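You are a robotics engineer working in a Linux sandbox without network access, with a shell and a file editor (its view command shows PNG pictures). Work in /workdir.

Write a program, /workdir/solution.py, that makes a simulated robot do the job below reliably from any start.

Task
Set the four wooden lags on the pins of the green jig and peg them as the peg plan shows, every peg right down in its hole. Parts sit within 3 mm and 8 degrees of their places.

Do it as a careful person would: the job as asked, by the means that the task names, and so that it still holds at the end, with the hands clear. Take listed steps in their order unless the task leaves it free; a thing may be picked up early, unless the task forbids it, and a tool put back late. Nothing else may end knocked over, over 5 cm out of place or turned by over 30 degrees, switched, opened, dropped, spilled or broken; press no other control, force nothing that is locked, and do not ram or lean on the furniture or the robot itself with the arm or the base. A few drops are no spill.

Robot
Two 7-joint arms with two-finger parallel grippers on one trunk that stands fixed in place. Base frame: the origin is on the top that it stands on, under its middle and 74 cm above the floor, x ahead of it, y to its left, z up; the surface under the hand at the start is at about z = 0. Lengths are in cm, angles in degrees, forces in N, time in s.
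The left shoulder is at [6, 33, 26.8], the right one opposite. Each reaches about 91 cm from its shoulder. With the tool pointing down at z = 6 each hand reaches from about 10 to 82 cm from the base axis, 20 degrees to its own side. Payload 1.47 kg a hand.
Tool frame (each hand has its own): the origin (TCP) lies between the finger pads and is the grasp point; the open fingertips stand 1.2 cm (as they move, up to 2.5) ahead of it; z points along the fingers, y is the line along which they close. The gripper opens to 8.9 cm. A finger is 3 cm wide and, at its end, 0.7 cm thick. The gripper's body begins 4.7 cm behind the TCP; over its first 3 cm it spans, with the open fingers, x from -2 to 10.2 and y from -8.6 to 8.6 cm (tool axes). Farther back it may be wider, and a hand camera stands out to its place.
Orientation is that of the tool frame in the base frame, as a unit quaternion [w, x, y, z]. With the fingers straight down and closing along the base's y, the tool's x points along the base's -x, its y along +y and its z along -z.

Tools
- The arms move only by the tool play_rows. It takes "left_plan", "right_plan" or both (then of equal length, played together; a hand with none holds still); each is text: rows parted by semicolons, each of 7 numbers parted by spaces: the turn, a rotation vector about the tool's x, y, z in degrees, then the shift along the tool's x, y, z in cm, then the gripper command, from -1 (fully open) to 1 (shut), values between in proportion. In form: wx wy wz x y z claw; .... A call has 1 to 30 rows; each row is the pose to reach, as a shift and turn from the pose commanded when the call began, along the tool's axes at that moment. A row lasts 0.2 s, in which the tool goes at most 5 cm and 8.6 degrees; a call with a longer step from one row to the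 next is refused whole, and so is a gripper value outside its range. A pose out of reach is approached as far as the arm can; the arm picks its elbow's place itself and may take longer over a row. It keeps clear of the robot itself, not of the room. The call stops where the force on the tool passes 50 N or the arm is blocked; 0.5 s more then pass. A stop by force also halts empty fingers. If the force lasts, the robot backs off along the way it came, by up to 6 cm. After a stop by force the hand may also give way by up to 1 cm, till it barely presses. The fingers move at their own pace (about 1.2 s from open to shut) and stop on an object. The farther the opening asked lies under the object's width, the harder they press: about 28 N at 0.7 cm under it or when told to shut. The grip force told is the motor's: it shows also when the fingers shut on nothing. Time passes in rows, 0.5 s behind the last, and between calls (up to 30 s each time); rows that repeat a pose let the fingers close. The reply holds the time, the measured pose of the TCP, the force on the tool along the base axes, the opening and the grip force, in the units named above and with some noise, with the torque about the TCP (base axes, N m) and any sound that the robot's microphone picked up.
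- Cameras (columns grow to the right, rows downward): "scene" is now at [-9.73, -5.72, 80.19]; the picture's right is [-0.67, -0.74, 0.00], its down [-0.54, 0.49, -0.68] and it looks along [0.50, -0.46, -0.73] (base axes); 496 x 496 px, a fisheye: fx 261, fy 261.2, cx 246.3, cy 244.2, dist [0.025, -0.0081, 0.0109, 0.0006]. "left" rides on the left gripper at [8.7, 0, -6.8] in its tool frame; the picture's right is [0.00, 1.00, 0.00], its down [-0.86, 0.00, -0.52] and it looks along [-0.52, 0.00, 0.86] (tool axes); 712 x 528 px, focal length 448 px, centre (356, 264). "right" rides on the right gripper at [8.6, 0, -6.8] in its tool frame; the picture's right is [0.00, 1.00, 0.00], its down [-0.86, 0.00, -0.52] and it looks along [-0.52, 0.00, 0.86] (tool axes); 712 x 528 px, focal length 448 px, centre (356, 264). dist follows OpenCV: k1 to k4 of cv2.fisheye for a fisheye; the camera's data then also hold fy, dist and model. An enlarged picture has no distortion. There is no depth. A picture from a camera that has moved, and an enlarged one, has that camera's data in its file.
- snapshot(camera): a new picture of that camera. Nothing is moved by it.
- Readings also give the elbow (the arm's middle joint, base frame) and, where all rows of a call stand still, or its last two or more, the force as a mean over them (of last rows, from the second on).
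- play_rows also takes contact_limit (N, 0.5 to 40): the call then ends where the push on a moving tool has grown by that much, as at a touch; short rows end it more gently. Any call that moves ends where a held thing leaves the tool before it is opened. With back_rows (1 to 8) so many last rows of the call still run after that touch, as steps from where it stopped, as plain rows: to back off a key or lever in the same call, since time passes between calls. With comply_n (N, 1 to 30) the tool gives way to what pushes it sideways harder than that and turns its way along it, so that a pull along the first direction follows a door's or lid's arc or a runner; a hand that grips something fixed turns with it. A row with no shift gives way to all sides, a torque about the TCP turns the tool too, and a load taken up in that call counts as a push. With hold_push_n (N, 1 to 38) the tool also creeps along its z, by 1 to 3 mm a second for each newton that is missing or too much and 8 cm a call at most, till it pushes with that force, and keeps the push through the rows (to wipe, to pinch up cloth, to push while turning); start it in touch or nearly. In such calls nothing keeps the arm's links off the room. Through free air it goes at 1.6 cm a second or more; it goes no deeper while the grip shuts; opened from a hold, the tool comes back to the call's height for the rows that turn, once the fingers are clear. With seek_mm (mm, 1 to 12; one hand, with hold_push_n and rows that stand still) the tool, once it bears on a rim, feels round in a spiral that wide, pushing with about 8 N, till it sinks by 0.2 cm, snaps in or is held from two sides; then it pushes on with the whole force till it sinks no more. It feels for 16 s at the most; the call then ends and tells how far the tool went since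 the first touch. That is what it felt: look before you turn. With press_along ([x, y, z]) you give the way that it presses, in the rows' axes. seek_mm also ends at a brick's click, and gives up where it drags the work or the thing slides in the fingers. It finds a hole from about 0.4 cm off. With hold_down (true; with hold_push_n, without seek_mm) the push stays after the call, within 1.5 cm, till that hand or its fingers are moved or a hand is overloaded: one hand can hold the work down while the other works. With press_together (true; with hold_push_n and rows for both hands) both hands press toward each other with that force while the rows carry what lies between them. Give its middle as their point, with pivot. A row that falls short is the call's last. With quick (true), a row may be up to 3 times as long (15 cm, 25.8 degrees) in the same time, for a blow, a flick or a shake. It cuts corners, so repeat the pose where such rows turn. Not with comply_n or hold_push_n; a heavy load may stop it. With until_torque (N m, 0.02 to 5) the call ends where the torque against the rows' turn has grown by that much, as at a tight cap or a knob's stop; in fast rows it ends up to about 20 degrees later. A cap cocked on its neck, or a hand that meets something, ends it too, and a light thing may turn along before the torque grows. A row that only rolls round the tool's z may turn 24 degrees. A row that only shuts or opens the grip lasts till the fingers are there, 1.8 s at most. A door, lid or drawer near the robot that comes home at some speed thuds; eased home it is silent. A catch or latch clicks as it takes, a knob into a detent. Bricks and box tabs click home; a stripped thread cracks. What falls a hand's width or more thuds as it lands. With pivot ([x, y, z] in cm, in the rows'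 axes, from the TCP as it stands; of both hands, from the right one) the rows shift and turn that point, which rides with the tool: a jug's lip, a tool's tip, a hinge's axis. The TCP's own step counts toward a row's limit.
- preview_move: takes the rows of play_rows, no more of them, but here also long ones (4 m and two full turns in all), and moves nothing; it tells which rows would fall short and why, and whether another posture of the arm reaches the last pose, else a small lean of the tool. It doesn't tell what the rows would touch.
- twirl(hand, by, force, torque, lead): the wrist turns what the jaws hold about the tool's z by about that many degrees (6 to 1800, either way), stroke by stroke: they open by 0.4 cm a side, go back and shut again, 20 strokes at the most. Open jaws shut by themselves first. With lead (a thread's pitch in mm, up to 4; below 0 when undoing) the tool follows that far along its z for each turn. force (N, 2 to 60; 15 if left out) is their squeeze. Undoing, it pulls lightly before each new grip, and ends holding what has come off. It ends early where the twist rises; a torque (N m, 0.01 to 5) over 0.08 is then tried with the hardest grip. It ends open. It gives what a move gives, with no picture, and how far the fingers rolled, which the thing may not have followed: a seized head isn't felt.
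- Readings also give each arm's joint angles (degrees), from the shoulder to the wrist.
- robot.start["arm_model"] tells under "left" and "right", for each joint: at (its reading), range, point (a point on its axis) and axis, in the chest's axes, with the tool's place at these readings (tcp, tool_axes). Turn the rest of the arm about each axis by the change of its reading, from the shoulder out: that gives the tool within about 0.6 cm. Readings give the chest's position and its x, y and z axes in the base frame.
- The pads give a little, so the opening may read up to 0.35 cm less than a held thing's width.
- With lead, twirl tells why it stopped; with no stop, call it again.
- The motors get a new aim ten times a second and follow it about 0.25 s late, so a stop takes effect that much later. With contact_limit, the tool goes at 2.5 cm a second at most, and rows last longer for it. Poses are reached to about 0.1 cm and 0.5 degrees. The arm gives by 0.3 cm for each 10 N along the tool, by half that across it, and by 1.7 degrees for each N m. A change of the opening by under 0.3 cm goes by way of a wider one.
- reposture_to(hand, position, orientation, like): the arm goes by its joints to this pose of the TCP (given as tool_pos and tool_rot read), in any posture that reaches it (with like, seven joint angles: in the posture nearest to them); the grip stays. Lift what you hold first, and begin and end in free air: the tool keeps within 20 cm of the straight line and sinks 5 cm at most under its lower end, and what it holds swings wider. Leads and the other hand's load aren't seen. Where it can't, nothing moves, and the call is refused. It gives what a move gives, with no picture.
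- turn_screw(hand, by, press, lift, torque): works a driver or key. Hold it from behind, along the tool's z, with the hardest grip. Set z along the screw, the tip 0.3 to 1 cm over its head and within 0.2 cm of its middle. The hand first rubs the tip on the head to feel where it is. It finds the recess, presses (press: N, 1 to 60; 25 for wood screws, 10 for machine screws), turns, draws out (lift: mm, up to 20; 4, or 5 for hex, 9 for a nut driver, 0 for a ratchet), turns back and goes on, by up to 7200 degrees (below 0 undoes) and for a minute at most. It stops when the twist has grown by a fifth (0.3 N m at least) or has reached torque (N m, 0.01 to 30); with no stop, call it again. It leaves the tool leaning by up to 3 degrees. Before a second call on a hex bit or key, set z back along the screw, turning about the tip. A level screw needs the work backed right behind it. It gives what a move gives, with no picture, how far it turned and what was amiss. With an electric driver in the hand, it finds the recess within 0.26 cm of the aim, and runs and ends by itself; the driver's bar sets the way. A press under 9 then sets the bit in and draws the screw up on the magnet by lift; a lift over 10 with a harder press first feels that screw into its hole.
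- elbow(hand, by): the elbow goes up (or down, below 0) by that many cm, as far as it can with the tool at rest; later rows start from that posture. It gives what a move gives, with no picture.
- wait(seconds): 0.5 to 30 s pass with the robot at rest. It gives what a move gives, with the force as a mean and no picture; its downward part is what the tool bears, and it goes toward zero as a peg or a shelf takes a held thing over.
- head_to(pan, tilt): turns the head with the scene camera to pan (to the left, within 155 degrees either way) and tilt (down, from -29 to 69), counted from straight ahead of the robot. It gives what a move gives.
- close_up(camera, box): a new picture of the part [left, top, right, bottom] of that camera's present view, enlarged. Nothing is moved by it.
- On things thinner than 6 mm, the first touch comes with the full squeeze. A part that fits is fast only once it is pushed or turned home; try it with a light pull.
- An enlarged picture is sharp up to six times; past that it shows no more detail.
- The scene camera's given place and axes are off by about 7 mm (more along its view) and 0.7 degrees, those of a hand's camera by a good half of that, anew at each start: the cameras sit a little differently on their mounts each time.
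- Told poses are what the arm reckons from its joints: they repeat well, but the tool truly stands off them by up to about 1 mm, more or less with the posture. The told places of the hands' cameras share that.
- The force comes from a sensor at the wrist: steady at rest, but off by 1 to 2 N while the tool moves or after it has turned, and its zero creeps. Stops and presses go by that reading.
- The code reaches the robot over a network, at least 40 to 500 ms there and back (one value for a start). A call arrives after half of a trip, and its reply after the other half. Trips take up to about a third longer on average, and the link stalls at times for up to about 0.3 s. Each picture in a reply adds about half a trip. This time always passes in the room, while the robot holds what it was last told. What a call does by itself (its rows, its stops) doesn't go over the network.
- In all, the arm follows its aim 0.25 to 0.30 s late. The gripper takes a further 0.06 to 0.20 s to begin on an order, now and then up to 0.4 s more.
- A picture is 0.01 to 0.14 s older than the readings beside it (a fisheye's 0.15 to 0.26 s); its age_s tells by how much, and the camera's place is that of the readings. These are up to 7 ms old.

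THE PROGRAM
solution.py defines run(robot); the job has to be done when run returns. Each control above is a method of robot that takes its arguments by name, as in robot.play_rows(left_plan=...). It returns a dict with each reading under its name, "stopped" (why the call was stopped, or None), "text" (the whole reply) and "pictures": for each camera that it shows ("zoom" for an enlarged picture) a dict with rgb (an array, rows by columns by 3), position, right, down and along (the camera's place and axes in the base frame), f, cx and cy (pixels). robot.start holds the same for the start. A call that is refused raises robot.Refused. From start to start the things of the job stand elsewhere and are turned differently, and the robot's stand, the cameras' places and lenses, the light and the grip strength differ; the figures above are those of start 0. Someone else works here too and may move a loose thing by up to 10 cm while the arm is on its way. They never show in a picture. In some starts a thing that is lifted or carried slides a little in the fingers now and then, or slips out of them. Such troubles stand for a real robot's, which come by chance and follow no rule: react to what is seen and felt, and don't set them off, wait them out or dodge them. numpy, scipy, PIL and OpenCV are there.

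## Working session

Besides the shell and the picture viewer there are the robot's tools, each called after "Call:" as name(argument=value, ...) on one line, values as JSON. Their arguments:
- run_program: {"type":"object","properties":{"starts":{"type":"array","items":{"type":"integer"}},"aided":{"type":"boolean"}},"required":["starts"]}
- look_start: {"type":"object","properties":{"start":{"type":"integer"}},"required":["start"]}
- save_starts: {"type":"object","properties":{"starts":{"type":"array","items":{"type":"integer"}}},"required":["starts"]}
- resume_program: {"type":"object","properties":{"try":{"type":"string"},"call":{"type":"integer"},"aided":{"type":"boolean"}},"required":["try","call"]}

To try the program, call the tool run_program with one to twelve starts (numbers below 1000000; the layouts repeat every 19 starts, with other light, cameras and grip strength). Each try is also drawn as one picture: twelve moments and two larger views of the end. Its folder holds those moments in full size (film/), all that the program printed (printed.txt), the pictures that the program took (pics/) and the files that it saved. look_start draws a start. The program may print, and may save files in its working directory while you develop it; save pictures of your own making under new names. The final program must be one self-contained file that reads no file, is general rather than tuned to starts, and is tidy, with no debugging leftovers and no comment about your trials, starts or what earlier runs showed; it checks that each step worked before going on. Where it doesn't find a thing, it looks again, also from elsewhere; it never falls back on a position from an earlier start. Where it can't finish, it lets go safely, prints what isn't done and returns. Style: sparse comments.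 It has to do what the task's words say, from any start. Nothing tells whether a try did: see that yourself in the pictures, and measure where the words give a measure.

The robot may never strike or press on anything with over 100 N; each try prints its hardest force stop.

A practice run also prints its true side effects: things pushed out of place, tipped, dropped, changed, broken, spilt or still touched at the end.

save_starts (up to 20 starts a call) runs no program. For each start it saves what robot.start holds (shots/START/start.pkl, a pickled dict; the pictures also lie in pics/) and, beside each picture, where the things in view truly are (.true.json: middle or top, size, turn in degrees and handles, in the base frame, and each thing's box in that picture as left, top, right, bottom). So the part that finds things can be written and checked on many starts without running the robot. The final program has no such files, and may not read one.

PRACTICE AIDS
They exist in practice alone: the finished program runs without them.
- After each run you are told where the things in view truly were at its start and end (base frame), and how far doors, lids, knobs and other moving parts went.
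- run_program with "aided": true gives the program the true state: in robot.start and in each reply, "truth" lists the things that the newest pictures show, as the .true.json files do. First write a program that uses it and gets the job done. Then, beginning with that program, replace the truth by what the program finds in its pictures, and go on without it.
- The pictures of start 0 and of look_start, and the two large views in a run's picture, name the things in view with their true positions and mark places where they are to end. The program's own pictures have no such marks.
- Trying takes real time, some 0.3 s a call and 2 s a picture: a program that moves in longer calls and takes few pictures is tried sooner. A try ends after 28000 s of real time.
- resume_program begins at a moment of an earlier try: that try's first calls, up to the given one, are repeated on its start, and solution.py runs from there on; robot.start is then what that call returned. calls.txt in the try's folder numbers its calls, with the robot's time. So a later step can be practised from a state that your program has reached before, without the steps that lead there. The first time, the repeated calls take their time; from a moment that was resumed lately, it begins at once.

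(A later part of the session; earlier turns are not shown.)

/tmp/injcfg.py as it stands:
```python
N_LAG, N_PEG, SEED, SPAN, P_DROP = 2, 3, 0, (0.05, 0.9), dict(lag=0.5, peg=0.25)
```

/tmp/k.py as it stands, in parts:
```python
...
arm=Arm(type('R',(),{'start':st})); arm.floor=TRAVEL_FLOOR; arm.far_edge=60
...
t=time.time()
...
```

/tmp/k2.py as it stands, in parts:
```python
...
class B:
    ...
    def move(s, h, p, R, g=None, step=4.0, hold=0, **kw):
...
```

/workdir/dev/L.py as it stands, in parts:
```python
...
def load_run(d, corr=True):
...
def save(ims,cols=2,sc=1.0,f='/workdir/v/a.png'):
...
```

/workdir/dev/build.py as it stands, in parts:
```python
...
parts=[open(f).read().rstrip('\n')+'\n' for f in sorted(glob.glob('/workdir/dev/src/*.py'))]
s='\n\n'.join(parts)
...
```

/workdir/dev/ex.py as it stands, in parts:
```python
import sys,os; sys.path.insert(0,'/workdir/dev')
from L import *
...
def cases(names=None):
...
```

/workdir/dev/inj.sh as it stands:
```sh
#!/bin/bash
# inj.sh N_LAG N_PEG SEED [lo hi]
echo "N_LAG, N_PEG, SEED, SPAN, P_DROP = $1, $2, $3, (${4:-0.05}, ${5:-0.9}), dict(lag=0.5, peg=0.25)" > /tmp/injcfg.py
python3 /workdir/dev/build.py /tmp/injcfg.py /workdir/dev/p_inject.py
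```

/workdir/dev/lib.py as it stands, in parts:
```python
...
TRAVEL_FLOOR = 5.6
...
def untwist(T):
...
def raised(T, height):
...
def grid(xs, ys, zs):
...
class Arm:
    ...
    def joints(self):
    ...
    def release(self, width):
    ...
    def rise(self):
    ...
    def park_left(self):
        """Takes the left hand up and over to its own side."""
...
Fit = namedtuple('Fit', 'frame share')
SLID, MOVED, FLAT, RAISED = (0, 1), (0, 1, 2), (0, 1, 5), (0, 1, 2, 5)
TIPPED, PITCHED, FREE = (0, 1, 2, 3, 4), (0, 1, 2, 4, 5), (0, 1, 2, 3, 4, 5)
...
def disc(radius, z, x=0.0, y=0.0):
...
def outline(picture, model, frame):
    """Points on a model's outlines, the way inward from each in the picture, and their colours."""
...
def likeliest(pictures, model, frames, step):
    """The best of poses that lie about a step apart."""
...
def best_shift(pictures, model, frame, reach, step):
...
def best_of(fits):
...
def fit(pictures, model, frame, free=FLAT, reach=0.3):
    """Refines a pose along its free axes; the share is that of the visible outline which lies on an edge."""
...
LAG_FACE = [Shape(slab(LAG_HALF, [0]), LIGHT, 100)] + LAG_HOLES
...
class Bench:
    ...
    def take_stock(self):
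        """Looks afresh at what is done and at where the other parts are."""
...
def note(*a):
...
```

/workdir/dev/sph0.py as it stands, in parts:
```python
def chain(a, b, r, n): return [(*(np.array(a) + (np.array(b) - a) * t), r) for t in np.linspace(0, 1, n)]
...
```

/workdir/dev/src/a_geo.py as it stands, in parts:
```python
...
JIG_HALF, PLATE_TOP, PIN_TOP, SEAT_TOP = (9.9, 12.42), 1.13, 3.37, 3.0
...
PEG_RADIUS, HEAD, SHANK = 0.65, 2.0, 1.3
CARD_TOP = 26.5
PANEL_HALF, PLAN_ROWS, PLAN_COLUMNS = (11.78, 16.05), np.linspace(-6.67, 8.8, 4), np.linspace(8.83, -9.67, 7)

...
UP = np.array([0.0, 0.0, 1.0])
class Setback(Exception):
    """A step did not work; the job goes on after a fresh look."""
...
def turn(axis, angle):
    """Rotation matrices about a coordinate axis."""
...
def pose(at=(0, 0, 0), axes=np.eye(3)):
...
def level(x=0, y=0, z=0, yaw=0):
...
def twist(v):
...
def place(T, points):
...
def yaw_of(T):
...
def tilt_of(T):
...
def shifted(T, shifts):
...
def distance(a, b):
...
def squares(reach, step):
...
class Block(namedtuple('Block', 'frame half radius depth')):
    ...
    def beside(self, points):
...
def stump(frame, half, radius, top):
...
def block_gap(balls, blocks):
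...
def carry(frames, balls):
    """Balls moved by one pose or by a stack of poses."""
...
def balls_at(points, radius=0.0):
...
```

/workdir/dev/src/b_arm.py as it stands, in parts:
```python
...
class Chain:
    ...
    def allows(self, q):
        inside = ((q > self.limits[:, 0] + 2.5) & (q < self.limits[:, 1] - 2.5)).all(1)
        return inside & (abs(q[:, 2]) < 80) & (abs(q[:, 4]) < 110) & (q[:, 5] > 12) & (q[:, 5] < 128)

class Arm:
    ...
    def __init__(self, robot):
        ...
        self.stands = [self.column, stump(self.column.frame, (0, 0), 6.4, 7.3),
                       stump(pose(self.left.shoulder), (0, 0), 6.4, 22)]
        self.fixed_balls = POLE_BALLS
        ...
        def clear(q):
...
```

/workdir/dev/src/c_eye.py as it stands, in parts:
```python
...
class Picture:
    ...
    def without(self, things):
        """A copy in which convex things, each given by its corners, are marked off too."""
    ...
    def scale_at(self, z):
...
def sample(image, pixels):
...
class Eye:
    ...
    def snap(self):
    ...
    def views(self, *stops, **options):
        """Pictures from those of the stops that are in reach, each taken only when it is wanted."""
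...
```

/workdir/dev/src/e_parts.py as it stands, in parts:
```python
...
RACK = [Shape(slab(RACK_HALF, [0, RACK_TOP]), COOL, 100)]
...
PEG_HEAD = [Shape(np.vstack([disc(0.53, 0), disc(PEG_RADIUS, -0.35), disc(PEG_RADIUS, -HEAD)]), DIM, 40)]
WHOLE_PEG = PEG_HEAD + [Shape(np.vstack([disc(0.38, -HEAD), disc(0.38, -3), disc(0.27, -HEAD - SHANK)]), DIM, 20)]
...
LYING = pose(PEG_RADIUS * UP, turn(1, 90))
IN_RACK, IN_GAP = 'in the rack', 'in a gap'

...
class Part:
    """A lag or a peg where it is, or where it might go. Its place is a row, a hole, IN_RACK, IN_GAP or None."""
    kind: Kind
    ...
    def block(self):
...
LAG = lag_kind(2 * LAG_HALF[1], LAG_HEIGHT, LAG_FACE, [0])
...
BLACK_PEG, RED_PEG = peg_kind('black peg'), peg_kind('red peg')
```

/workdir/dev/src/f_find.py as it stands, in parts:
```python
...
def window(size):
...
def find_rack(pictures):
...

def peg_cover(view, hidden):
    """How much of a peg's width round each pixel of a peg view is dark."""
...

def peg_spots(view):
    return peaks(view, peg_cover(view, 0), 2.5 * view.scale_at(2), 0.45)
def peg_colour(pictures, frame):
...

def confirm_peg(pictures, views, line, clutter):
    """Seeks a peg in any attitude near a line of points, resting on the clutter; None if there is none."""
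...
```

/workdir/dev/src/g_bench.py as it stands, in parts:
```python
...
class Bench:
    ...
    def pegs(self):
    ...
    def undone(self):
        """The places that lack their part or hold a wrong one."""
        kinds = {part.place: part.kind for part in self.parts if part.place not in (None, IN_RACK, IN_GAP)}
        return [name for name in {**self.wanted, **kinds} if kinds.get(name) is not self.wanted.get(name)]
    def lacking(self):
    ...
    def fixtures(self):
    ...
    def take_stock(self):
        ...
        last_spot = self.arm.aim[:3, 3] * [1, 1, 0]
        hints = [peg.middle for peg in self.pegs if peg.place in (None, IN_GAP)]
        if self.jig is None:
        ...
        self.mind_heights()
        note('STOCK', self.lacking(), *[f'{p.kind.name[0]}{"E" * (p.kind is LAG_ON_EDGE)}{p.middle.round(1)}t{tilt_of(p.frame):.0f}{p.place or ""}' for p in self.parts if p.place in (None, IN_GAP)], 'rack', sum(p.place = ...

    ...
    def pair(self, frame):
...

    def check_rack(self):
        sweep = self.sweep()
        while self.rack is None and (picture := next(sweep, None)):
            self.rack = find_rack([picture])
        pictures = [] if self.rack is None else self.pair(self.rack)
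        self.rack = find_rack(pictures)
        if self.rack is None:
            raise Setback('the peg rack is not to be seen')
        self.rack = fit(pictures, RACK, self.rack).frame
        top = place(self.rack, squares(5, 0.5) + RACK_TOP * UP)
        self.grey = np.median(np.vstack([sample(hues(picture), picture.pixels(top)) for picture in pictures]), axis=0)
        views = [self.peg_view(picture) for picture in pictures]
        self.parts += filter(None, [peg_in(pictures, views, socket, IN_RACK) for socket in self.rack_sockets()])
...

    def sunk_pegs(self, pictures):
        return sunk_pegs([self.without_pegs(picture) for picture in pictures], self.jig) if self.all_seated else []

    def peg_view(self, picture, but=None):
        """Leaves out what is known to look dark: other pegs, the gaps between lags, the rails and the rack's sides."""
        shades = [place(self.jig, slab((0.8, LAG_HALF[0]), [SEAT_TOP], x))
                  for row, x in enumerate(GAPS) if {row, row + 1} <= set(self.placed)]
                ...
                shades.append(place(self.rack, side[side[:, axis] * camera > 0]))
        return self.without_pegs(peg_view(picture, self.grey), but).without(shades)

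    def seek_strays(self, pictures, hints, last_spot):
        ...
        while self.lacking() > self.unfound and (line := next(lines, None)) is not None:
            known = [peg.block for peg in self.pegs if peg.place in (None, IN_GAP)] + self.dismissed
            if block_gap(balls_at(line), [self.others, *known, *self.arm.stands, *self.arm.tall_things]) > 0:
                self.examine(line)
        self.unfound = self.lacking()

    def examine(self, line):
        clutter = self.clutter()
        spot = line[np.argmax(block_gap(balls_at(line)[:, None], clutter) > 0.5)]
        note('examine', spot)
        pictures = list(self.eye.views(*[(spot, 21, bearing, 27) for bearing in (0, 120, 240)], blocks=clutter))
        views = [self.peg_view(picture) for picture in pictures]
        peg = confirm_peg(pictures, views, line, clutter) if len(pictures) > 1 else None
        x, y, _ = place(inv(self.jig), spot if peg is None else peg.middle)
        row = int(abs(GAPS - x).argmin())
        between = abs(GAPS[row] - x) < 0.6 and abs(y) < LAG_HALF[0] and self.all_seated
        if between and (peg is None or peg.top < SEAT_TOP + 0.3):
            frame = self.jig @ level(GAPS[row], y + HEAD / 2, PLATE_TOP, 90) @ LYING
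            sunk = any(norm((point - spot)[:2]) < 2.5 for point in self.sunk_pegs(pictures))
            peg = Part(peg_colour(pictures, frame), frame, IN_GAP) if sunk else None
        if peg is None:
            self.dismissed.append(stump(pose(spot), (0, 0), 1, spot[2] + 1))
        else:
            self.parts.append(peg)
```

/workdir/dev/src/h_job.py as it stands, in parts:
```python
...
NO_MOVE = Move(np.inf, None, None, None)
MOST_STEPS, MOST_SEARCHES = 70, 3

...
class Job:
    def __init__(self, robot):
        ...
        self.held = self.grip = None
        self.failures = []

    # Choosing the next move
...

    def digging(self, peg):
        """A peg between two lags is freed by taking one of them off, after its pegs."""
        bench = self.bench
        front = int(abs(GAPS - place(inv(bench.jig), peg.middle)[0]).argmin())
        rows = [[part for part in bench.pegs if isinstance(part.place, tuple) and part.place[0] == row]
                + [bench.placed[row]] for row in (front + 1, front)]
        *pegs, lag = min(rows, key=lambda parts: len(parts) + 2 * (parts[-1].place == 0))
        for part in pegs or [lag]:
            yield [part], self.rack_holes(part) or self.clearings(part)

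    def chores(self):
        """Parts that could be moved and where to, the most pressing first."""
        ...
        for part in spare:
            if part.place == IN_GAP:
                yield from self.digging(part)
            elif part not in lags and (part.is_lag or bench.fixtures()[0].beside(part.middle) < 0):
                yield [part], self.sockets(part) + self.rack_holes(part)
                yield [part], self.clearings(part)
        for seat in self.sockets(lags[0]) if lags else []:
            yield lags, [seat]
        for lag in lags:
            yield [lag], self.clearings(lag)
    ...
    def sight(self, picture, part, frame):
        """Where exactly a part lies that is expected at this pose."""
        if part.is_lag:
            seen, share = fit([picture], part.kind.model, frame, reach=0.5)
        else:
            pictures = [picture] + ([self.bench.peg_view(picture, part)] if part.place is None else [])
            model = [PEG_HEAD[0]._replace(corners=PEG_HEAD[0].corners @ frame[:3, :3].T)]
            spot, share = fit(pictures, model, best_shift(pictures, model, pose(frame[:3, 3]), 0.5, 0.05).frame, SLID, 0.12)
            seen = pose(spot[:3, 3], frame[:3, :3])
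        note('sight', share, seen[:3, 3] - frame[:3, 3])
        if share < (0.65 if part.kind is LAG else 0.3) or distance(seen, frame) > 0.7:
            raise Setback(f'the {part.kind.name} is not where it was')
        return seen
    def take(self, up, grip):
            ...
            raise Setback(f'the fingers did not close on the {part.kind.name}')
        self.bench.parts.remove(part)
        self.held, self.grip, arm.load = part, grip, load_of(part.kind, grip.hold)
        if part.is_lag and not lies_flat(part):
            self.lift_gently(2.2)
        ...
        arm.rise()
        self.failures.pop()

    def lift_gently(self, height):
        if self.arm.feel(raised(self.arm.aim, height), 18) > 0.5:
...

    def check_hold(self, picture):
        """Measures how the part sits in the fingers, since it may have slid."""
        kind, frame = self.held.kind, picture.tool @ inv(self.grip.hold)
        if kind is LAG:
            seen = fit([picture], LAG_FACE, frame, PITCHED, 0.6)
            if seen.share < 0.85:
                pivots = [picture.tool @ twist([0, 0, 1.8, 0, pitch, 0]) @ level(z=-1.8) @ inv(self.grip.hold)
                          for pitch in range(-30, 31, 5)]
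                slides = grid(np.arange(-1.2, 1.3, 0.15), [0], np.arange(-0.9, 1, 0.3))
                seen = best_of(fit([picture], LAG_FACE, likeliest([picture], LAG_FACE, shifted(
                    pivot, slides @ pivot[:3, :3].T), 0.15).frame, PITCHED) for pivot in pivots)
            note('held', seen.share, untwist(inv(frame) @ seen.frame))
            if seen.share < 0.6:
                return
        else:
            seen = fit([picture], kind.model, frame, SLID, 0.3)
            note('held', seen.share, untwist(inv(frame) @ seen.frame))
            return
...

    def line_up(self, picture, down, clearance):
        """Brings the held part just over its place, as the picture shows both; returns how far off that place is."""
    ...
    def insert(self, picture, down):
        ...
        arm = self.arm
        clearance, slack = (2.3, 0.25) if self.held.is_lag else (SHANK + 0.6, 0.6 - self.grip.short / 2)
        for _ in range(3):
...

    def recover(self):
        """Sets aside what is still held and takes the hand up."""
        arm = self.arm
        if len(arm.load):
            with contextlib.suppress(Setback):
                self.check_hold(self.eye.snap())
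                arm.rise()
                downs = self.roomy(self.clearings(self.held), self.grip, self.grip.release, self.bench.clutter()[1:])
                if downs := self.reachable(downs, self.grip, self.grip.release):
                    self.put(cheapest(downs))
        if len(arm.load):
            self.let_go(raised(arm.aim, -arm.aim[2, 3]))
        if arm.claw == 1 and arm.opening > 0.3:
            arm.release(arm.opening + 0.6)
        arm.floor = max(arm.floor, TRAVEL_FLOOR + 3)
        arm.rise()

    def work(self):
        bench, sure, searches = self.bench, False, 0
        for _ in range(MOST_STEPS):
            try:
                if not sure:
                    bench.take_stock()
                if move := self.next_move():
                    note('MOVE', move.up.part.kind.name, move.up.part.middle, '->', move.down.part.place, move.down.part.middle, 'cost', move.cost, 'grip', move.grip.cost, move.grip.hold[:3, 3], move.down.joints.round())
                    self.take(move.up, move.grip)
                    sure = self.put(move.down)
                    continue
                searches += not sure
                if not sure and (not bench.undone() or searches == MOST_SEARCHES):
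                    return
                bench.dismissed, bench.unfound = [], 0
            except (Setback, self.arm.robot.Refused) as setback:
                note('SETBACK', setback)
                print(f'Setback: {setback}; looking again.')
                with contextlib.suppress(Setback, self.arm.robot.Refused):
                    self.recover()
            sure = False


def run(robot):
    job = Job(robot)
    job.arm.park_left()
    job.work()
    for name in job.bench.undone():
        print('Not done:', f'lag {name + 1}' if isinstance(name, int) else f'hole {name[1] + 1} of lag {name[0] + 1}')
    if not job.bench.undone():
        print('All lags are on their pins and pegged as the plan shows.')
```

```bash
cd /workdir; cp -r dev/src dev/src_v2; cat > /tmp/ed.py <<'E'
import re
def sub(f,a,b,n=1):
    p='/workdir/dev/src/'+f; s=open(p).read()
    assert s.count(a)>=1,(f,a)
    assert n is None or s.count(a)==n,(f,a,s.count(a))
    open(p,'w').write(s.replace(a,b))
def between(f,a,z,b):
    p='/workdir/dev/src/'+f; s=open(p).read()
    assert s.count(a)==1,(f,a,s.count(a))
    i=s.index(a); j=s.index(z,i) if z else len(s)
    open(p,'w').write(s[:i]+b+s[j:])
E
cp /tmp/ed.py dev/ed.py
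cat > /tmp/e1.py <<'E'
import sys; sys.path.insert(0,'/workdir/dev')
from ed import *
sub('b_arm.py','abs(q[:, 2]) < 80','abs(q[:, 2]) < 95')
sub('b_arm.py',"stump(pose(self.left.shoulder), (0, 0), 6.4, 22)]","stump(pose(self.left.shoulder), (0, 0), 6.4, 22), stump(level(-16), (10, 22), 0, 22)]")
between('f_find.py','def confirm_peg(','def sunk_pegs(','''def peg_edges(picture, view):
    """A copy of a peg view that holds, for each pixel, the doubled direction of its edge and how dark it is."""
    image = np.log(picture.rgb + 10) @ np.array([[1 / 3, -1, 0], [1 / 3, 1, 1], [1 / 3, 0, -1]])
    across, down = (ndimage.gaussian_filter(image, (1, 1, 0), order) for order in ((0, 1, 0), (1, 0, 0)))
    doubled = (across + 1j * down) ** 2
    strength = abs(doubled).sum(2) + 1e-9
    crest = np.sqrt(strength / cv2.dilate(strength, window(5))) * view.free
    way = ndimage.gaussian_filter(crest * doubled.sum(2) / (strength + 3 * np.median(strength)), 1.3)
    dark = cv2.dilate(cv2.GaussianBlur(darkness(view), (0, 0), 1.6), window(3))
    edge_map = copy.copy(view)
    edge_map.rgb = np.dstack([way.real, way.imag, dark]).astype(np.float32)
    return edge_map


def likeliest_peg(maps, frames):
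    """The best of several nearby poses: that whose outline runs along edges and is dark inside."""
    scores = np.zeros(len(frames))
    for edge_map in maps:
        points, inward, _ = outline(edge_map, WHOLE_PEG, frames[len(frames) // 2])
        pixels = edge_map.pixels(carry(frames, balls_at(points))[..., :3])
        along = (sample(edge_map.rgb, pixels) @ [1, 1j, 0] * (inward @ [1, -1j]) ** 2).real
        scores += (along * (0.2 + 0.8 * sample(edge_map.rgb, pixels + 5 * inward)[..., 2])).mean(1) / len(maps)
    return Fit(frames[scores.argmax()], scores.max())


def polish_peg(maps, peg):
    random, middle = np.random.default_rng(0), level(z=-(HEAD + SHANK) / 2)
    for spread in (1, 0.7, 0.5, 0.3, 0.2):
        nudges = np.vstack([np.zeros(6), random.normal(0, spread, (100, 6)) * [0.1, 0.1, 0.1, 6, 6, 0]])
        peg = likeliest_peg(maps, peg.frame @ middle @ [twist(nudge) for nudge in nudges] @ inv(middle))
    return peg


def confirm_peg(maps, heads, clutter):
    """The pose of a peg that rests on the clutter, in any attitude, with its head at one of these points; or None."""
    rough = []
    for tilt in range(0, 181, 15):
        for yaw in np.linspace(0, 360, int(23.5 * np.sin(np.radians(tilt))) + 1, endpoint=False):
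            frames = shifted(pose(axes=turn(2, yaw) @ turn(1, tilt)) @ level(z=HEAD / 2), heads)
            frames = frames[abs(block_gap(carry(frames, BLACK_PEG.balls), clutter)) < 0.35]
            rough += [likeliest_peg(maps, frames)] if len(frames) else []
    if not rough:
        return None
    frame, score = best_of(polish_peg(maps, peg) for peg in sorted(rough, key=lambda peg: -peg.share)[:4])
    slid = np.mean([likeliest_peg(maps, frame @ [level(z=z)]).share for z in (-0.8, -0.5, 0.5, 0.8)])
    inside = place(frame, np.vstack([disc(0.4, z) for z in (-0.4, -1, -1.6)]))
    dark = min(sample(edge_map.rgb, edge_map.pixels(inside))[:, 2].mean() for edge_map in maps)
    note('peg', score, score - slid, dark, (score - slid) * dark, place(frame, [0, 0, -1.65]), tilt_of(frame))
    return settled(frame, clutter) if (score - slid) * dark > 0.065 else None


def settled(frame, clutter):
    """A peg's pose, made level or upright if it nearly is, and brought to rest on the clutter."""
    tilt, bearing = tilt_of(frame), np.degrees(np.arctan2(frame[1, 2], frame[0, 2]))
    square = 90 * round(tilt / 90)
    axes = turn(2, bearing) @ turn(1, square if abs(tilt - square) < 6 else tilt)
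    head = pose(place(frame, -HEAD / 2 * UP), axes)
    frames = shifted(head @ level(z=HEAD / 2), np.outer(np.arange(-0.2, 0.21, 0.02), UP))
    return frames[abs(block_gap(carry(frames, BLACK_PEG.balls), clutter)).argmin()]


''')
between('f_find.py','def peg_cover(','def peg_spots(','''def darkness(view):
    return (100 - view.rgb[..., 0]) / 25


def peg_cover(view, hidden):
    """How much of a peg's width round each pixel of a peg view is dark."""
    return cv2.GaussianBlur(np.where(view.free, darkness(view), np.float32(hidden)), (0, 0), 0.45 * view.scale_at(2))


''')
between('g_bench.py','    def examine(',None,'''    def examine(self, line):
        """Looks closely along a line of points that may pass through a peg."""
        clutter = self.clutter()
        spot = line[np.argmax(block_gap(balls_at(line)[:, None], clutter) > 0.5)]
        note('examine', spot)
        pictures = list(self.eye.views(*[(spot, 21, bearing, 27) for bearing in (0, 120, 240)], blocks=clutter))
        frame = self.peg_near(pictures, line, spot) if len(pictures) > 1 else None
        if frame is None:
            self.dismissed.append(stump(pose(spot), (0, 0), 1, spot[2] + 1))
        else:
            self.parts.append(Part(peg_colour(pictures, frame), frame))

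    def peg_near(self, pictures, line, spot):
        clutter = self.clutter()
        heads = np.unique((np.vstack([point + squares(1.4, 0.2) for point in line]) * 5).round(), axis=0) / 5
        heads = heads[block_gap(balls_at(heads)[:, None], clutter + self.arm.stands) > 0.4]
        cover = sum(sample(peg_cover(self.peg_view(picture), 0.6), picture.pixels(heads)) for picture in pictures)
        maps = [self.peg_edges(picture) for picture in pictures]
        frame = confirm_peg(maps, heads[np.argsort(-cover)[:1200]], clutter)
        for point in self.sunk_pegs(pictures) if frame is None else ():
            if norm((point - spot)[:2]) < 2.5:
                return level(*point[:2], PLATE_TOP, yaw_of(self.jig) + 90) @ level(HEAD / 2) @ LYING
        return frame
''')
between('g_bench.py','    def peg_view(','        shades = [','''    def peg_edges(self, picture, but=None):
        return peg_edges(picture, self.without_pegs(peg_view(picture, self.grey), but))

    def peg_view(self, picture):
        """Leaves out what is known to look dark: pegs, gaps between lags, rails, the arm's foot, the rack's sides."""
''')
sub('g_bench.py',"        return self.without_pegs(peg_view(picture, self.grey), but).without(shades)","        foot = disc(7.1, 0.5, *self.arm.chain.shoulder[:2])\n        return self.without_pegs(peg_view(picture, self.grey)).without(shades + [foot])")
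between('g_bench.py','    def check_rack(','        top = place(','''    def check_rack(self):
        sweep = self.sweep()
        while True:
            pictures = [] if self.rack is None else self.pair(self.rack)
            if pictures and (rack := fit(pictures, RACK, self.rack, reach=0.9)).share > 0.5:
                break
            if (picture := next(sweep, None)) is None:
                raise Setback('the peg rack is not to be seen')
            self.rack = find_rack([picture])
        self.rack = rack.frame
        note('rack', rack.share)
''')
sub('g_bench.py',"part.place not in (None, IN_RACK, IN_GAP)","part.place not in (None, IN_RACK)")
sub('g_bench.py',"hints = [peg.middle for peg in self.pegs if peg.place in (None, IN_GAP)]","hints = [place(peg.frame, -HEAD / 2 * UP) for peg in self.pegs if peg.place is None]")
sub('g_bench.py',"if p.place in (None, IN_GAP)]","if p.place is None]")
between('g_bench.py',"            known = [peg.block","        self.unfound = self.lacking()",'''            known = [peg.block for peg in self.pegs if peg.place is None] + self.dismissed + [self.others]
            in_reach = line[0, 0] > BENCH_EDGE and norm(line[0] - self.around(0, 0)) < 62
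            if in_reach and block_gap(balls_at(line), known + self.arm.stands + self.arm.tall_things) > 0:
                self.examine(line)
''')
sub('a_geo.py',"CARD_TOP = 26.5\n","BENCH_EDGE, CARD_TOP = -3.0, 26.5\n")
sub('e_parts.py',"IN_RACK, IN_GAP = 'in the rack', 'in a gap'","IN_RACK = 'in the rack'")
sub('e_parts.py',"a hole, IN_RACK, IN_GAP or None","a hole, IN_RACK or None")
between('h_job.py','    def digging(','    def chores(','''    def digging(self, peg):
        """A peg that can't be had beside a lag is freed by taking that lag off, after its pegs."""
        bench = self.bench
        rows = [[part for part in bench.pegs if isinstance(part.place, tuple) and part.place[0] == lag.place] + [lag]
                for lag in bench.lags if lag.place is not None and lag.block.beside(peg.middle) < 2.5]
        for *pegs, lag in sorted(rows, key=lambda parts: len(parts) + 2 * (parts[-1].place == 0)):
            for part in pegs or [lag]:
                yield [part], self.rack_holes(part) or self.clearings(part)

''')
between('h_job.py','            if part.place == IN_GAP:','        for seat in self','''            if part not in lags and (part.is_lag or bench.fixtures()[0].beside(part.middle) < 0):
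                yield [part], self.sockets(part) + self.rack_holes(part)
                yield [part], self.clearings(part)
                if not part.is_lag and self.undoings < MOST_UNDOINGS:
                    yield from self.digging(part)
''')
sub('h_job.py',"MOST_STEPS, MOST_SEARCHES = 70, 3","MOST_STEPS, MOST_SEARCHES, MOST_UNDOINGS, MOST_SETBACKS_IN_A_ROW = 90, 3, 14, 8")
sub('h_job.py',"        self.failures = []\n","        self.failures, self.undoings = [], 0\n")
between('h_job.py','        if part.is_lag:\n            seen, share','            raise Setback(f\'the {part.kind.name} is not where','''        if part.is_lag:
            seen, share = fit([picture], part.kind.model, frame, reach=0.5)
        elif part.place is None:
            seen, share = likeliest_peg([self.bench.peg_edges(picture, part)], shifted(frame, squares(0.3, 0.03)))
            share *= 3
        else:
            seen, share = fit([picture], PEG_HEAD, best_shift([picture], PEG_HEAD, frame, 0.5, 0.05).frame, SLID, 0.12)
        note('sight', share, seen[:3, 3] - frame[:3, 3])
        if share < (0.65 if part.kind is LAG else 0.3) or distance(seen, frame) > 0.7:
''')
sub('h_job.py',"        self.bench.parts.remove(part)\n","        self.bench.parts.remove(part)\n        self.undoings += self.bench.wanted.get(part.place) is part.kind\n")
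sub('h_job.py',"""            self.failures.pop()
            return False""","""            self.failures.pop()
            self.bench.parts.append(goal)
            return False""")
E
python3 /tmp/e1.py; python3 dev/build.py; cat > dev/t_e.py <<'E'
import sys,time; sys.path.insert(0,'dev')
from ex import *
last=[]
lib.note=lambda *a: last.append(a)
for n,c in enumerate(cases(sys.argv[2:])):
    if n%2!=int(sys.argv[1]): continue
    last.clear(); t0=time.time()
    f=c.b.peg_near([c.R.P[k] for k in c.ks],c.line,c.spot); t=c.truth
    a=[a for a in last if a[0]=='peg']
    print('T' if t else 'F','%.3f'%a[0][4] if a else 0,c.name[4:],c.i,a and np.round(a[0][1:4],2),f is not None and (place(f,[0,0,-1.65]).round(1),round(tilt_of(f))),t and (t['name'][0],t['centre'],t['tilt']),'%.1fs'%(time.time()-t0))
E
export OMP_NUM_THREADS=1; pkill -f replay; python3 dev/t_e.py 0 > /tmp/t0.txt & python3 dev/t_e.py 1 > /tmp/t1.txt; wait; cat /tmp/t0.txt /tmp/t1.txt | grep -c ^F;  cat /tmp/t0.txt /tmp/t1.txt | grep ^F | sort | tail -8; cat /tmp/t0.txt /tmp/t1.txt | grep ^F | grep array; cat /tmp/t0.txt /tmp/t1.txt | grep ^T | sort | head -20
```

```text
1836 lines
74
F 0.029 start1 10 [0.1  0.03 0.92] False None 2.3s
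F 0.032 start1 84 [0.11 0.03 0.98] False None 2.5s
F 0.036 start1 6 [0.13 0.04 0.95] False None 3.3s
F 0.042 start1 57 [0.14 0.07 0.58] False None 3.5s
F 0.044 start1 64 [0.13 0.05 0.95] False None 3.1s
F 0.045 start1 79 [0.13 0.05 0.98] False None 3.2s
F 0.046 start1 56 [0.16 0.07 0.68] False None 3.4s
F 0.047 start1 55 [0.16 0.08 0.57] False None 3.5s
T 0.091 start1 26 [0.15 0.1  0.95] (array([ 27.3, -43.4,   2.2]), 116) ('b', [27.3, -43.3, 2.2], 108) 3.5s
T 0.096 start1 17 [0.18 0.11 0.91] (array([ 27.3, -43.3,   2.2]), 110) ('b', [27.3, -43.3, 2.2], 108) 3.5s
T 0.116 start1 71 [0.19 0.12 0.95] (array([ 27.2, -43.3,   2.3]), 111) ('b', [27.3, -43.3, 2.2], 108) 3.6s
T 0.128 start1 16 [0.28 0.13 0.96] (array([ 18.1, -51.2,   3.4]), 0) ('b', [18.1, -51.2, 3.5], 0) 3.0s
T 0.136 start2 25 [0.24 0.14 0.95] (array([ 28.5, -42. ,   0.6]), 90) ('b', [28.6, -42.0, 0.7], 90) 3.7s
T 0.138 start2 18 [0.24 0.14 0.96] (array([ 28.6, -42. ,   0.7]), 90) ('b', [28.6, -42.0, 0.7], 90) 3.5s
T 0.143 start2 37 [0.24 0.15 0.96] (array([ 28.6, -42. ,   0.6]), 90) ('b', [28.6, -42.0, 0.7], 90) 3.6s
T 0.145 start2 22 [0.26 0.15 0.95] (array([ 28.5, -42. ,   0.7]), 90) ('b', [28.6, -42.0, 0.7], 90) 3.7s
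T 0.147 start0 1 [0.28 0.18 0.81] (array([ 20.5, -50.7,   3.6]), 90) ('b', [20.5, -50.6, 3.7], 90) 3.5s
T 0.153 start0 0 [0.32 0.15 1.  ] (array([ 21.6, -47.4,   4.7]), 0) ('b', [21.6, -47.4, 4.7], 0) 3.4s
T 0.177 start2 16 [0.26 0.19 0.94] (array([ 23.7, -35.2,   3.7]), 127) ('b', [23.7, -35.2, 3.7], 121) 3.1s
T 0.192 start5 1 [0.3  0.2  0.94] (array([ 27.9, -35.1,   3.6]), 90) ('b', [27.9, -35.1, 3.6], 89) 3.7s
T 0.195 start5 0 [0.29 0.2  0.96] (array([ 17.6, -42.9,   3.7]), 90) ('b', [17.6, -42.9, 3.7], 90) 3.3s
T 0.211 start1 24 [0.35 0.23 0.93] (array([ 18.7, -39.9,   1.8]), 90) ('r', [18.7, -39.8, 1.9], 90) 3.3s
T 0.214 start2 17 [0.35 0.22 0.99] (array([23.9, -5.1,  0.6]), 90) ('b', [24.0, -5.1, 0.7], 90) 2.9s
T 0.217 start2 36 [0.34 0.23 0.96] (array([ 18.7, -31.4,   1.8]), 90) ('r', [18.8, -31.4, 1.9], 90) 3.5s
T 0.226 start1 69 [0.34 0.24 0.95] (array([ 18.7, -39.9,   1.8]), 90) ('r', [18.7, -39.8, 1.9], 90) 3.4s
T 0.227 start0 5 [0.47 0.23 1.  ] (array([ 24.9, -61.3,   3.5]), 0) ('r', [24.9, -61.3, 3.5], 0) 3.0s
T 0.232 start0 4 [0.36 0.23 1.  ] (array([ 30.2, -18.8,   0.6]), 90) ('b', [30.2, -18.8, 0.6], 90) 3.3s
T 0.232 start1 1 [0.39 0.26 0.88] (array([ 18.7, -39.9,   1.8]), 90) ('r', [18.7, -39.8, 1.9], 90) 3.6s
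```

```bash
cd /workdir; cat > /tmp/h.py <<'E'
import glob,re,numpy as np
for d in sorted(glob.glob('runs/01[2-9]*')):
    kind=None;out=[];n=0
    for l in open(d+'/notes.txt'):
        if '] MOVE' in l or '] PEG' in l or '] LAG' in l: kind='lag' if 'lag' in l.lower() else 'peg'
        m=re.search(r'\] held (\S+) \[(.*?)\]',l)
        if m:
            v=np.array(m[2].split(),float); n+=1
            if float(m[1])<0.6 or np.linalg.norm(v[:3])>(0.13 if kind=='peg' else 0.35): out.append((kind,l.split(']')[0],m[1],v.round(2).tolist()))
        m=re.search(r'\] down (\S+)',l)
        if m and kind=='peg' and abs(float(m[1]))>0.15: out.append(('down',l.split(']')[0],m[1]))
    print(d,n,*out,sep='\n   ') if out else print(d,n)
E
python3 /tmp/h.py
```

```text
runs/012_start10
   17
   ('peg', '[430s c269 p58', '0.55', [0.01, 0.04])
runs/012_start11 0
runs/012_start2 3
runs/012_start3 3
runs/012_start4 17
runs/012_start5
   17
   ('peg', '[329s c187 p40', '0.56', [-0.01, -0.0])
   ('peg', '[350s c202 p43', '0.55', [0.01, -0.02])
runs/012_start6
   17
   ('peg', '[295s c185 p44', '0.54', [0.01, -0.02])
   ('peg', '[444s c292 p65', '0.57', [-0.0, -0.02])
runs/012_start7
   17
   ('peg', '[424s c273 p59', '0.50', [-0.03, -0.01])
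runs/012_start8 17
runs/012_start9
   16
   ('peg', '[340s c199 p48', '0.56', [0.01, -0.03])
runs/013_start12 1
runs/013_start13 1
runs/013_start14
   1
   ('lag', '[51s c25 p9', '0.93', [0.09, 0.01, -0.34, 0.0, 2.41, 0.12])
runs/013_start16 0
runs/014_start12 5
runs/014_start13
   6
   ('lag', '[155s c88 p23', '0.90', [-0.02, -0.02, -0.38, 0.0, -1.25, 0.06])
runs/014_start15 6
runs/014_start17 6
runs/014_start18 1
runs/015_start11
   18
   ('peg', '[456s c273 p82', '0.59', [0.03, 0.03, 0.0, 0.0, 0.0, 0.0])
   ('down', '[569s c351 p97', '0.18')
   ('peg', '[585s c363 p100', '0.59', [0.04, 0.03, 0.0, 0.0, -0.0, -0.0])
runs/015_start2 17
runs/015_start3
   17
   ('peg', '[328s c204 p48', '0.57', [-0.01, 0.03, 0.0, -0.0, 0.0, 0.0])
   ('peg', '[408s c264 p60', '0.52', [0.04, 0.02, -0.0, 0.0, 0.0, 0.0])
runs/015_start9
   18
   ('lag', '[110s c52 p20', '0.93', [0.04, -0.01, -0.51, 0.0, 4.11, 0.04])
   ('lag', '[186s c92 p29', '0.95', [0.0, 0.0, -0.52, -0.0, -0.16, -0.06])
   ('peg', '[356s c185 p52', '0.79', [-0.2, -0.02, 0.0, 0.0, -0.0, -0.0])
   ('down', '[434s c234 p61', '0.19')
   ('down', '[459s c249 p64', '-0.29')
runs/016_start0
   23
   ('lag', '[165s c98 p36', '0.35', [0.0, 0.05, 0.0, -0.0, -0.0, -0.0])
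   ('peg', '[486s c321 p97', '0.50', [-0.86, -0.07, 0.0, 0.0, 0.0, 0.0])
runs/016_start1
   66
   ('lag', '[187s c99 p36', '0.55', [-0.0, -0.05, 0.0, 0.0, -0.0, -0.0])
   ('down', '[982s c604 p200', '1.22')
runs/016_start2
   28
   ('lag', '[229s c122 p41', '0.41', [0.0, 0.03, 0.0, -0.0, -0.0, -0.0])
   ('peg', '[952s c485 p159', '0.78', [-0.24, 0.12, 0.0, 0.0, 0.0, -0.0])
runs/016_start5 21
```

```bash
cd /workdir; grep -B6 -A4 "down 1.22" runs/016_start1/notes.txt | cut -c1-170; grep -B5 -A2 "down -0.29" runs/015_start9/notes.txt | cut -c1-170; grep -A4 "356s c185" runs/015_start9/notes.txt | cut -c1-170;  cat > dev/t_a.py <<'E'
import sys; sys.path.insert(0,'dev')
from L import *
R=load_run('016_start1'); R9=load_run('015_start9')
save([R.P[k].rgb[250:528,216:496]*1.5 for k in (197,200,203)]+[R9.P[k].rgb[250:528,216:496]*1.3 for k in (49,52,64)],3,1.4)
E
python3 dev/t_a.py
```

```text
[965s c593 p198] socket (2, 2) 0.75 1.00 [0.06 0.04 0.  ]
[965s c593 p198] MOVE black peg [ 17.01 -58.55   2.15] -> (3, 3) [ 29.33 -32.98   3.35] cost 0.72 grip 0 [-0.71  0.    1.21] [ -25.  -23.   -3.  164.   34.   62. -140.]
[969s c596 p199] sight 1.00 [0.09 0.05 0.  ]
[975s c599 p199] gripped 1.27 27.80 [0.3, 0.3, -0.1]
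[979s c602 p200] held 1.00 [-0.07 -0.04 -0.   -0.    0.    0.  ]
[979s c602 p200] mark 0.90 [-0.03  0.07  0.12]
[982s c604 p200] down 1.22 [0.1, -0.5, 0.0]
[991s c605 p200] seek [-0.19 -0.15 -0.07] stopped in row 1 (right hand): it sank and bears again, or is held from two sides; the commanded pose is now the measured one
[993s c608 p201] socket (3, 3) 0.76 1.00 [-0.12 -0.13  0.  ]
[993s c608 p201] MOVE black peg [ 12.98 -58.55   2.15] -> (3, 5) [ 29.32 -37.58   3.35] cost 0.82 grip 0 [-0.71  0.    1.21] [ -41.  -22.    2.  163.   35.   63. -142.]
[997s c611 p202] sight 1.00 [0.05 0.01 0.  ]
[437s c237 p62] MOVE black peg [ 20.99 -54.51   2.15] -> (2, 3) [ 25.12 -33.08   3.35] cost 0.76 grip 0 [-0.71  0.    1.21] [ 22. -20.   2. 160. -21.  70. 156.]
[442s c240 p63] sight 1.00 [0.01 0.01 0.  ]
[448s c243 p63] gripped 1.28 27.50 [-0.1, -0.2, -0.2]
[452s c246 p64] held 0.75 [-0.02 -0.01  0.    0.   -0.   -0.  ]
[452s c246 p64] mark 0.95 [-0.05  0.04  0.  ]
[459s c249 p64] down -0.29 [0.0, 0.2, 0.8]
[461s c252 p65] socket (2, 3) 0.80 0.68 [-0.04  0.01  0.  ]
[461s c252 p65] MOVE black peg [ 17.01 -54.5    2.15] -> (2, 2) [ 25.12 -30.78   3.35] cost 0.99 grip 0 [-0.71  0.    1.21] [ 38. -29.   0. 167. -29.  68. 146.]
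[356s c185 p52] held 0.79 [-0.2  -0.02  0.    0.   -0.   -0.  ]
[356s c185 p52] mark 0.98 [-0.02  0.07 -0.04]
[362s c188 p52] down -0.04 [-1.0, -0.1, 0.7]
[365s c191 p53] socket (0, 6) 0.52 0.57 [ 0.02 -0.05  0.  ]
[365s c191 p53] MOVE black peg [ 17.   -50.52   2.15] -> (1, 2) [ 20.94 -30.68   3.35] cost 0.84 grip 0 [-0.71  0.    1.21] [ 37. -28.   0. 166. -19.  74. 158.]
[368s c194 p54] sight 0.97 [0.01 0.02 0.  ]
```

View /workdir/v/a.png

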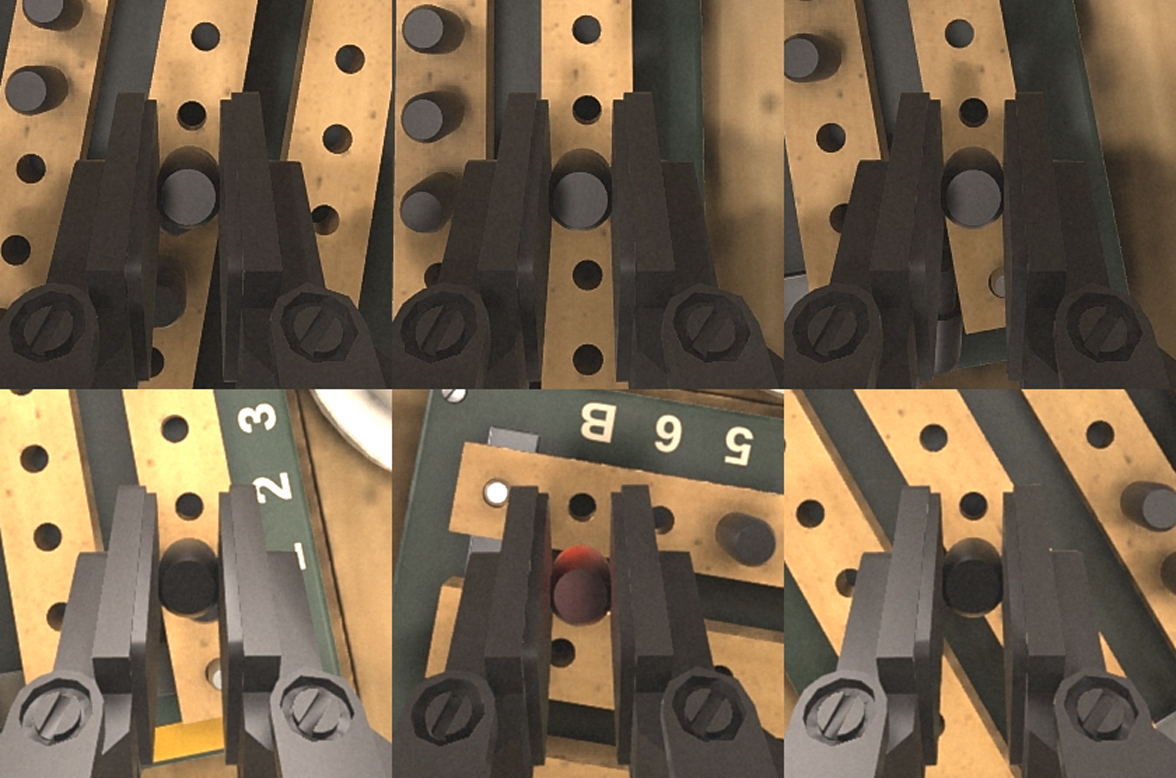

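```bash
cd /workdir; cat > /tmp/e1.py <<'E'
import sys; sys.path.insert(0,'/workdir/dev')
from ed import *
between('h_job.py','    def check_hold(','    def line_up(','''    def check_hold(self, picture):
        """Measures how a lag sits in the fingers, since it may have slid."""
        if self.held.kind is not LAG:
            return
        seen = fit([picture], LAG_FACE, picture.tool @ inv(self.grip.hold), PITCHED, 0.6)
        if seen.share < 0.85:
            pivots = [picture.tool @ twist([0, 0, 1.8, 0, pitch, 0]) @ level(z=-1.8) @ inv(self.grip.hold)
                      for pitch in range(-30, 31, 5)]
            slides = grid(np.arange(-1.2, 1.3, 0.15), [0], np.arange(-0.9, 1, 0.3))
            guesses = [likeliest([picture], LAG_FACE, shifted(T, slides @ T[:3, :3].T), 0.15) for T in pivots]
            seen = best_of(fit([picture], LAG_FACE, guess.frame, PITCHED) for guess in guesses)
        note('held', seen.share, untwist(self.grip.hold @ inv(picture.tool) @ seen.frame))
        if seen.share > 0.6:
            self.grip = self.grip._replace(hold=inv(seen.frame) @ picture.tool)
            self.arm.load = load_of(LAG, self.grip.hold)

''')
sub('h_job.py',"(SHANK + 0.6, 0.6 - self.grip.short / 2)","(SHANK + 0.7, 0.85 - self.grip.short)")
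between('h_job.py','    def work(self):',None,'''    def work(self):
        """Moves one part after another, and looks afresh when in doubt and before it stops."""
        bench, sure, searches, setbacks = self.bench, False, 0, 0
        for _ in range(MOST_STEPS):
            try:
                if not sure:
                    bench.take_stock()
                if move := self.next_move():
                    note('MOVE', move.up.part.kind.name, move.up.part.middle, '->', move.down.part.place, move.down.part.middle, 'cost', move.cost, 'grip', move.grip.cost, move.grip.hold[:3, 3], move.down.joints.round())
                    self.take(move.up, move.grip)
                    sure, setbacks = self.put(move.down), 0
                    continue
                searches += not sure
                if not sure and (not bench.undone() or searches == MOST_SEARCHES):
                    return
                bench.dismissed, bench.unfound = [], 0
            except (Setback, self.arm.robot.Refused) as setback:
                note('SETBACK', setback)
                print(f'Setback: {setback}.')
                with contextlib.suppress(Setback, self.arm.robot.Refused):
                    self.recover()
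                setbacks += 1
                if setbacks == MOST_SETBACKS_IN_A_ROW:
                    return
            sure = False


def run(robot):
    job = Job(robot)
    try:
        job.arm.park_left()
        job.work()
    except Exception as error:
        note('ERROR', __import__('traceback').format_exc())
        print(f'Stopped by {error!r}.')
        with contextlib.suppress(Setback, robot.Refused):
            job.withdraw()
    undone = [f'lag {name + 1}' if isinstance(name, int) else f'hole {name[1] + 1} of lag {name[0] + 1}'
              for name in job.bench.undone()]
    print(f"Not done: {', '.join(undone)}." if undone else 'All lags are on their pins and pegged as the plan shows.')
''')
between('h_job.py','    def recover(self):','    def work(self):','''    def recover(self):
        """Sets aside what is still held, then withdraws."""
        if len(self.arm.load):
            with contextlib.suppress(Setback):
                self.check_hold(self.eye.snap())
                self.arm.rise()
                downs = self.roomy(self.clearings(self.held), self.grip, self.grip.release, self.bench.clutter()[1:])
                if downs := self.reachable(downs, self.grip, self.grip.release):
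                    self.put(cheapest(downs))
        self.withdraw()

    def withdraw(self):
        """Lowers anything held till it rests, lets go and takes the hand up."""
        arm = self.arm
        if len(arm.load):
            self.let_go(raised(arm.aim, -arm.aim[2, 3]))
        if arm.claw == 1 and arm.opening > 0.3:
            arm.release(arm.opening + 0.6)
        arm.floor = max(arm.floor, TRAVEL_FLOOR + 3)
        arm.rise()

''')
E
python3 /tmp/e1.py; bash dev/inj.sh 1 4 0
```

```text
1877 lines
```

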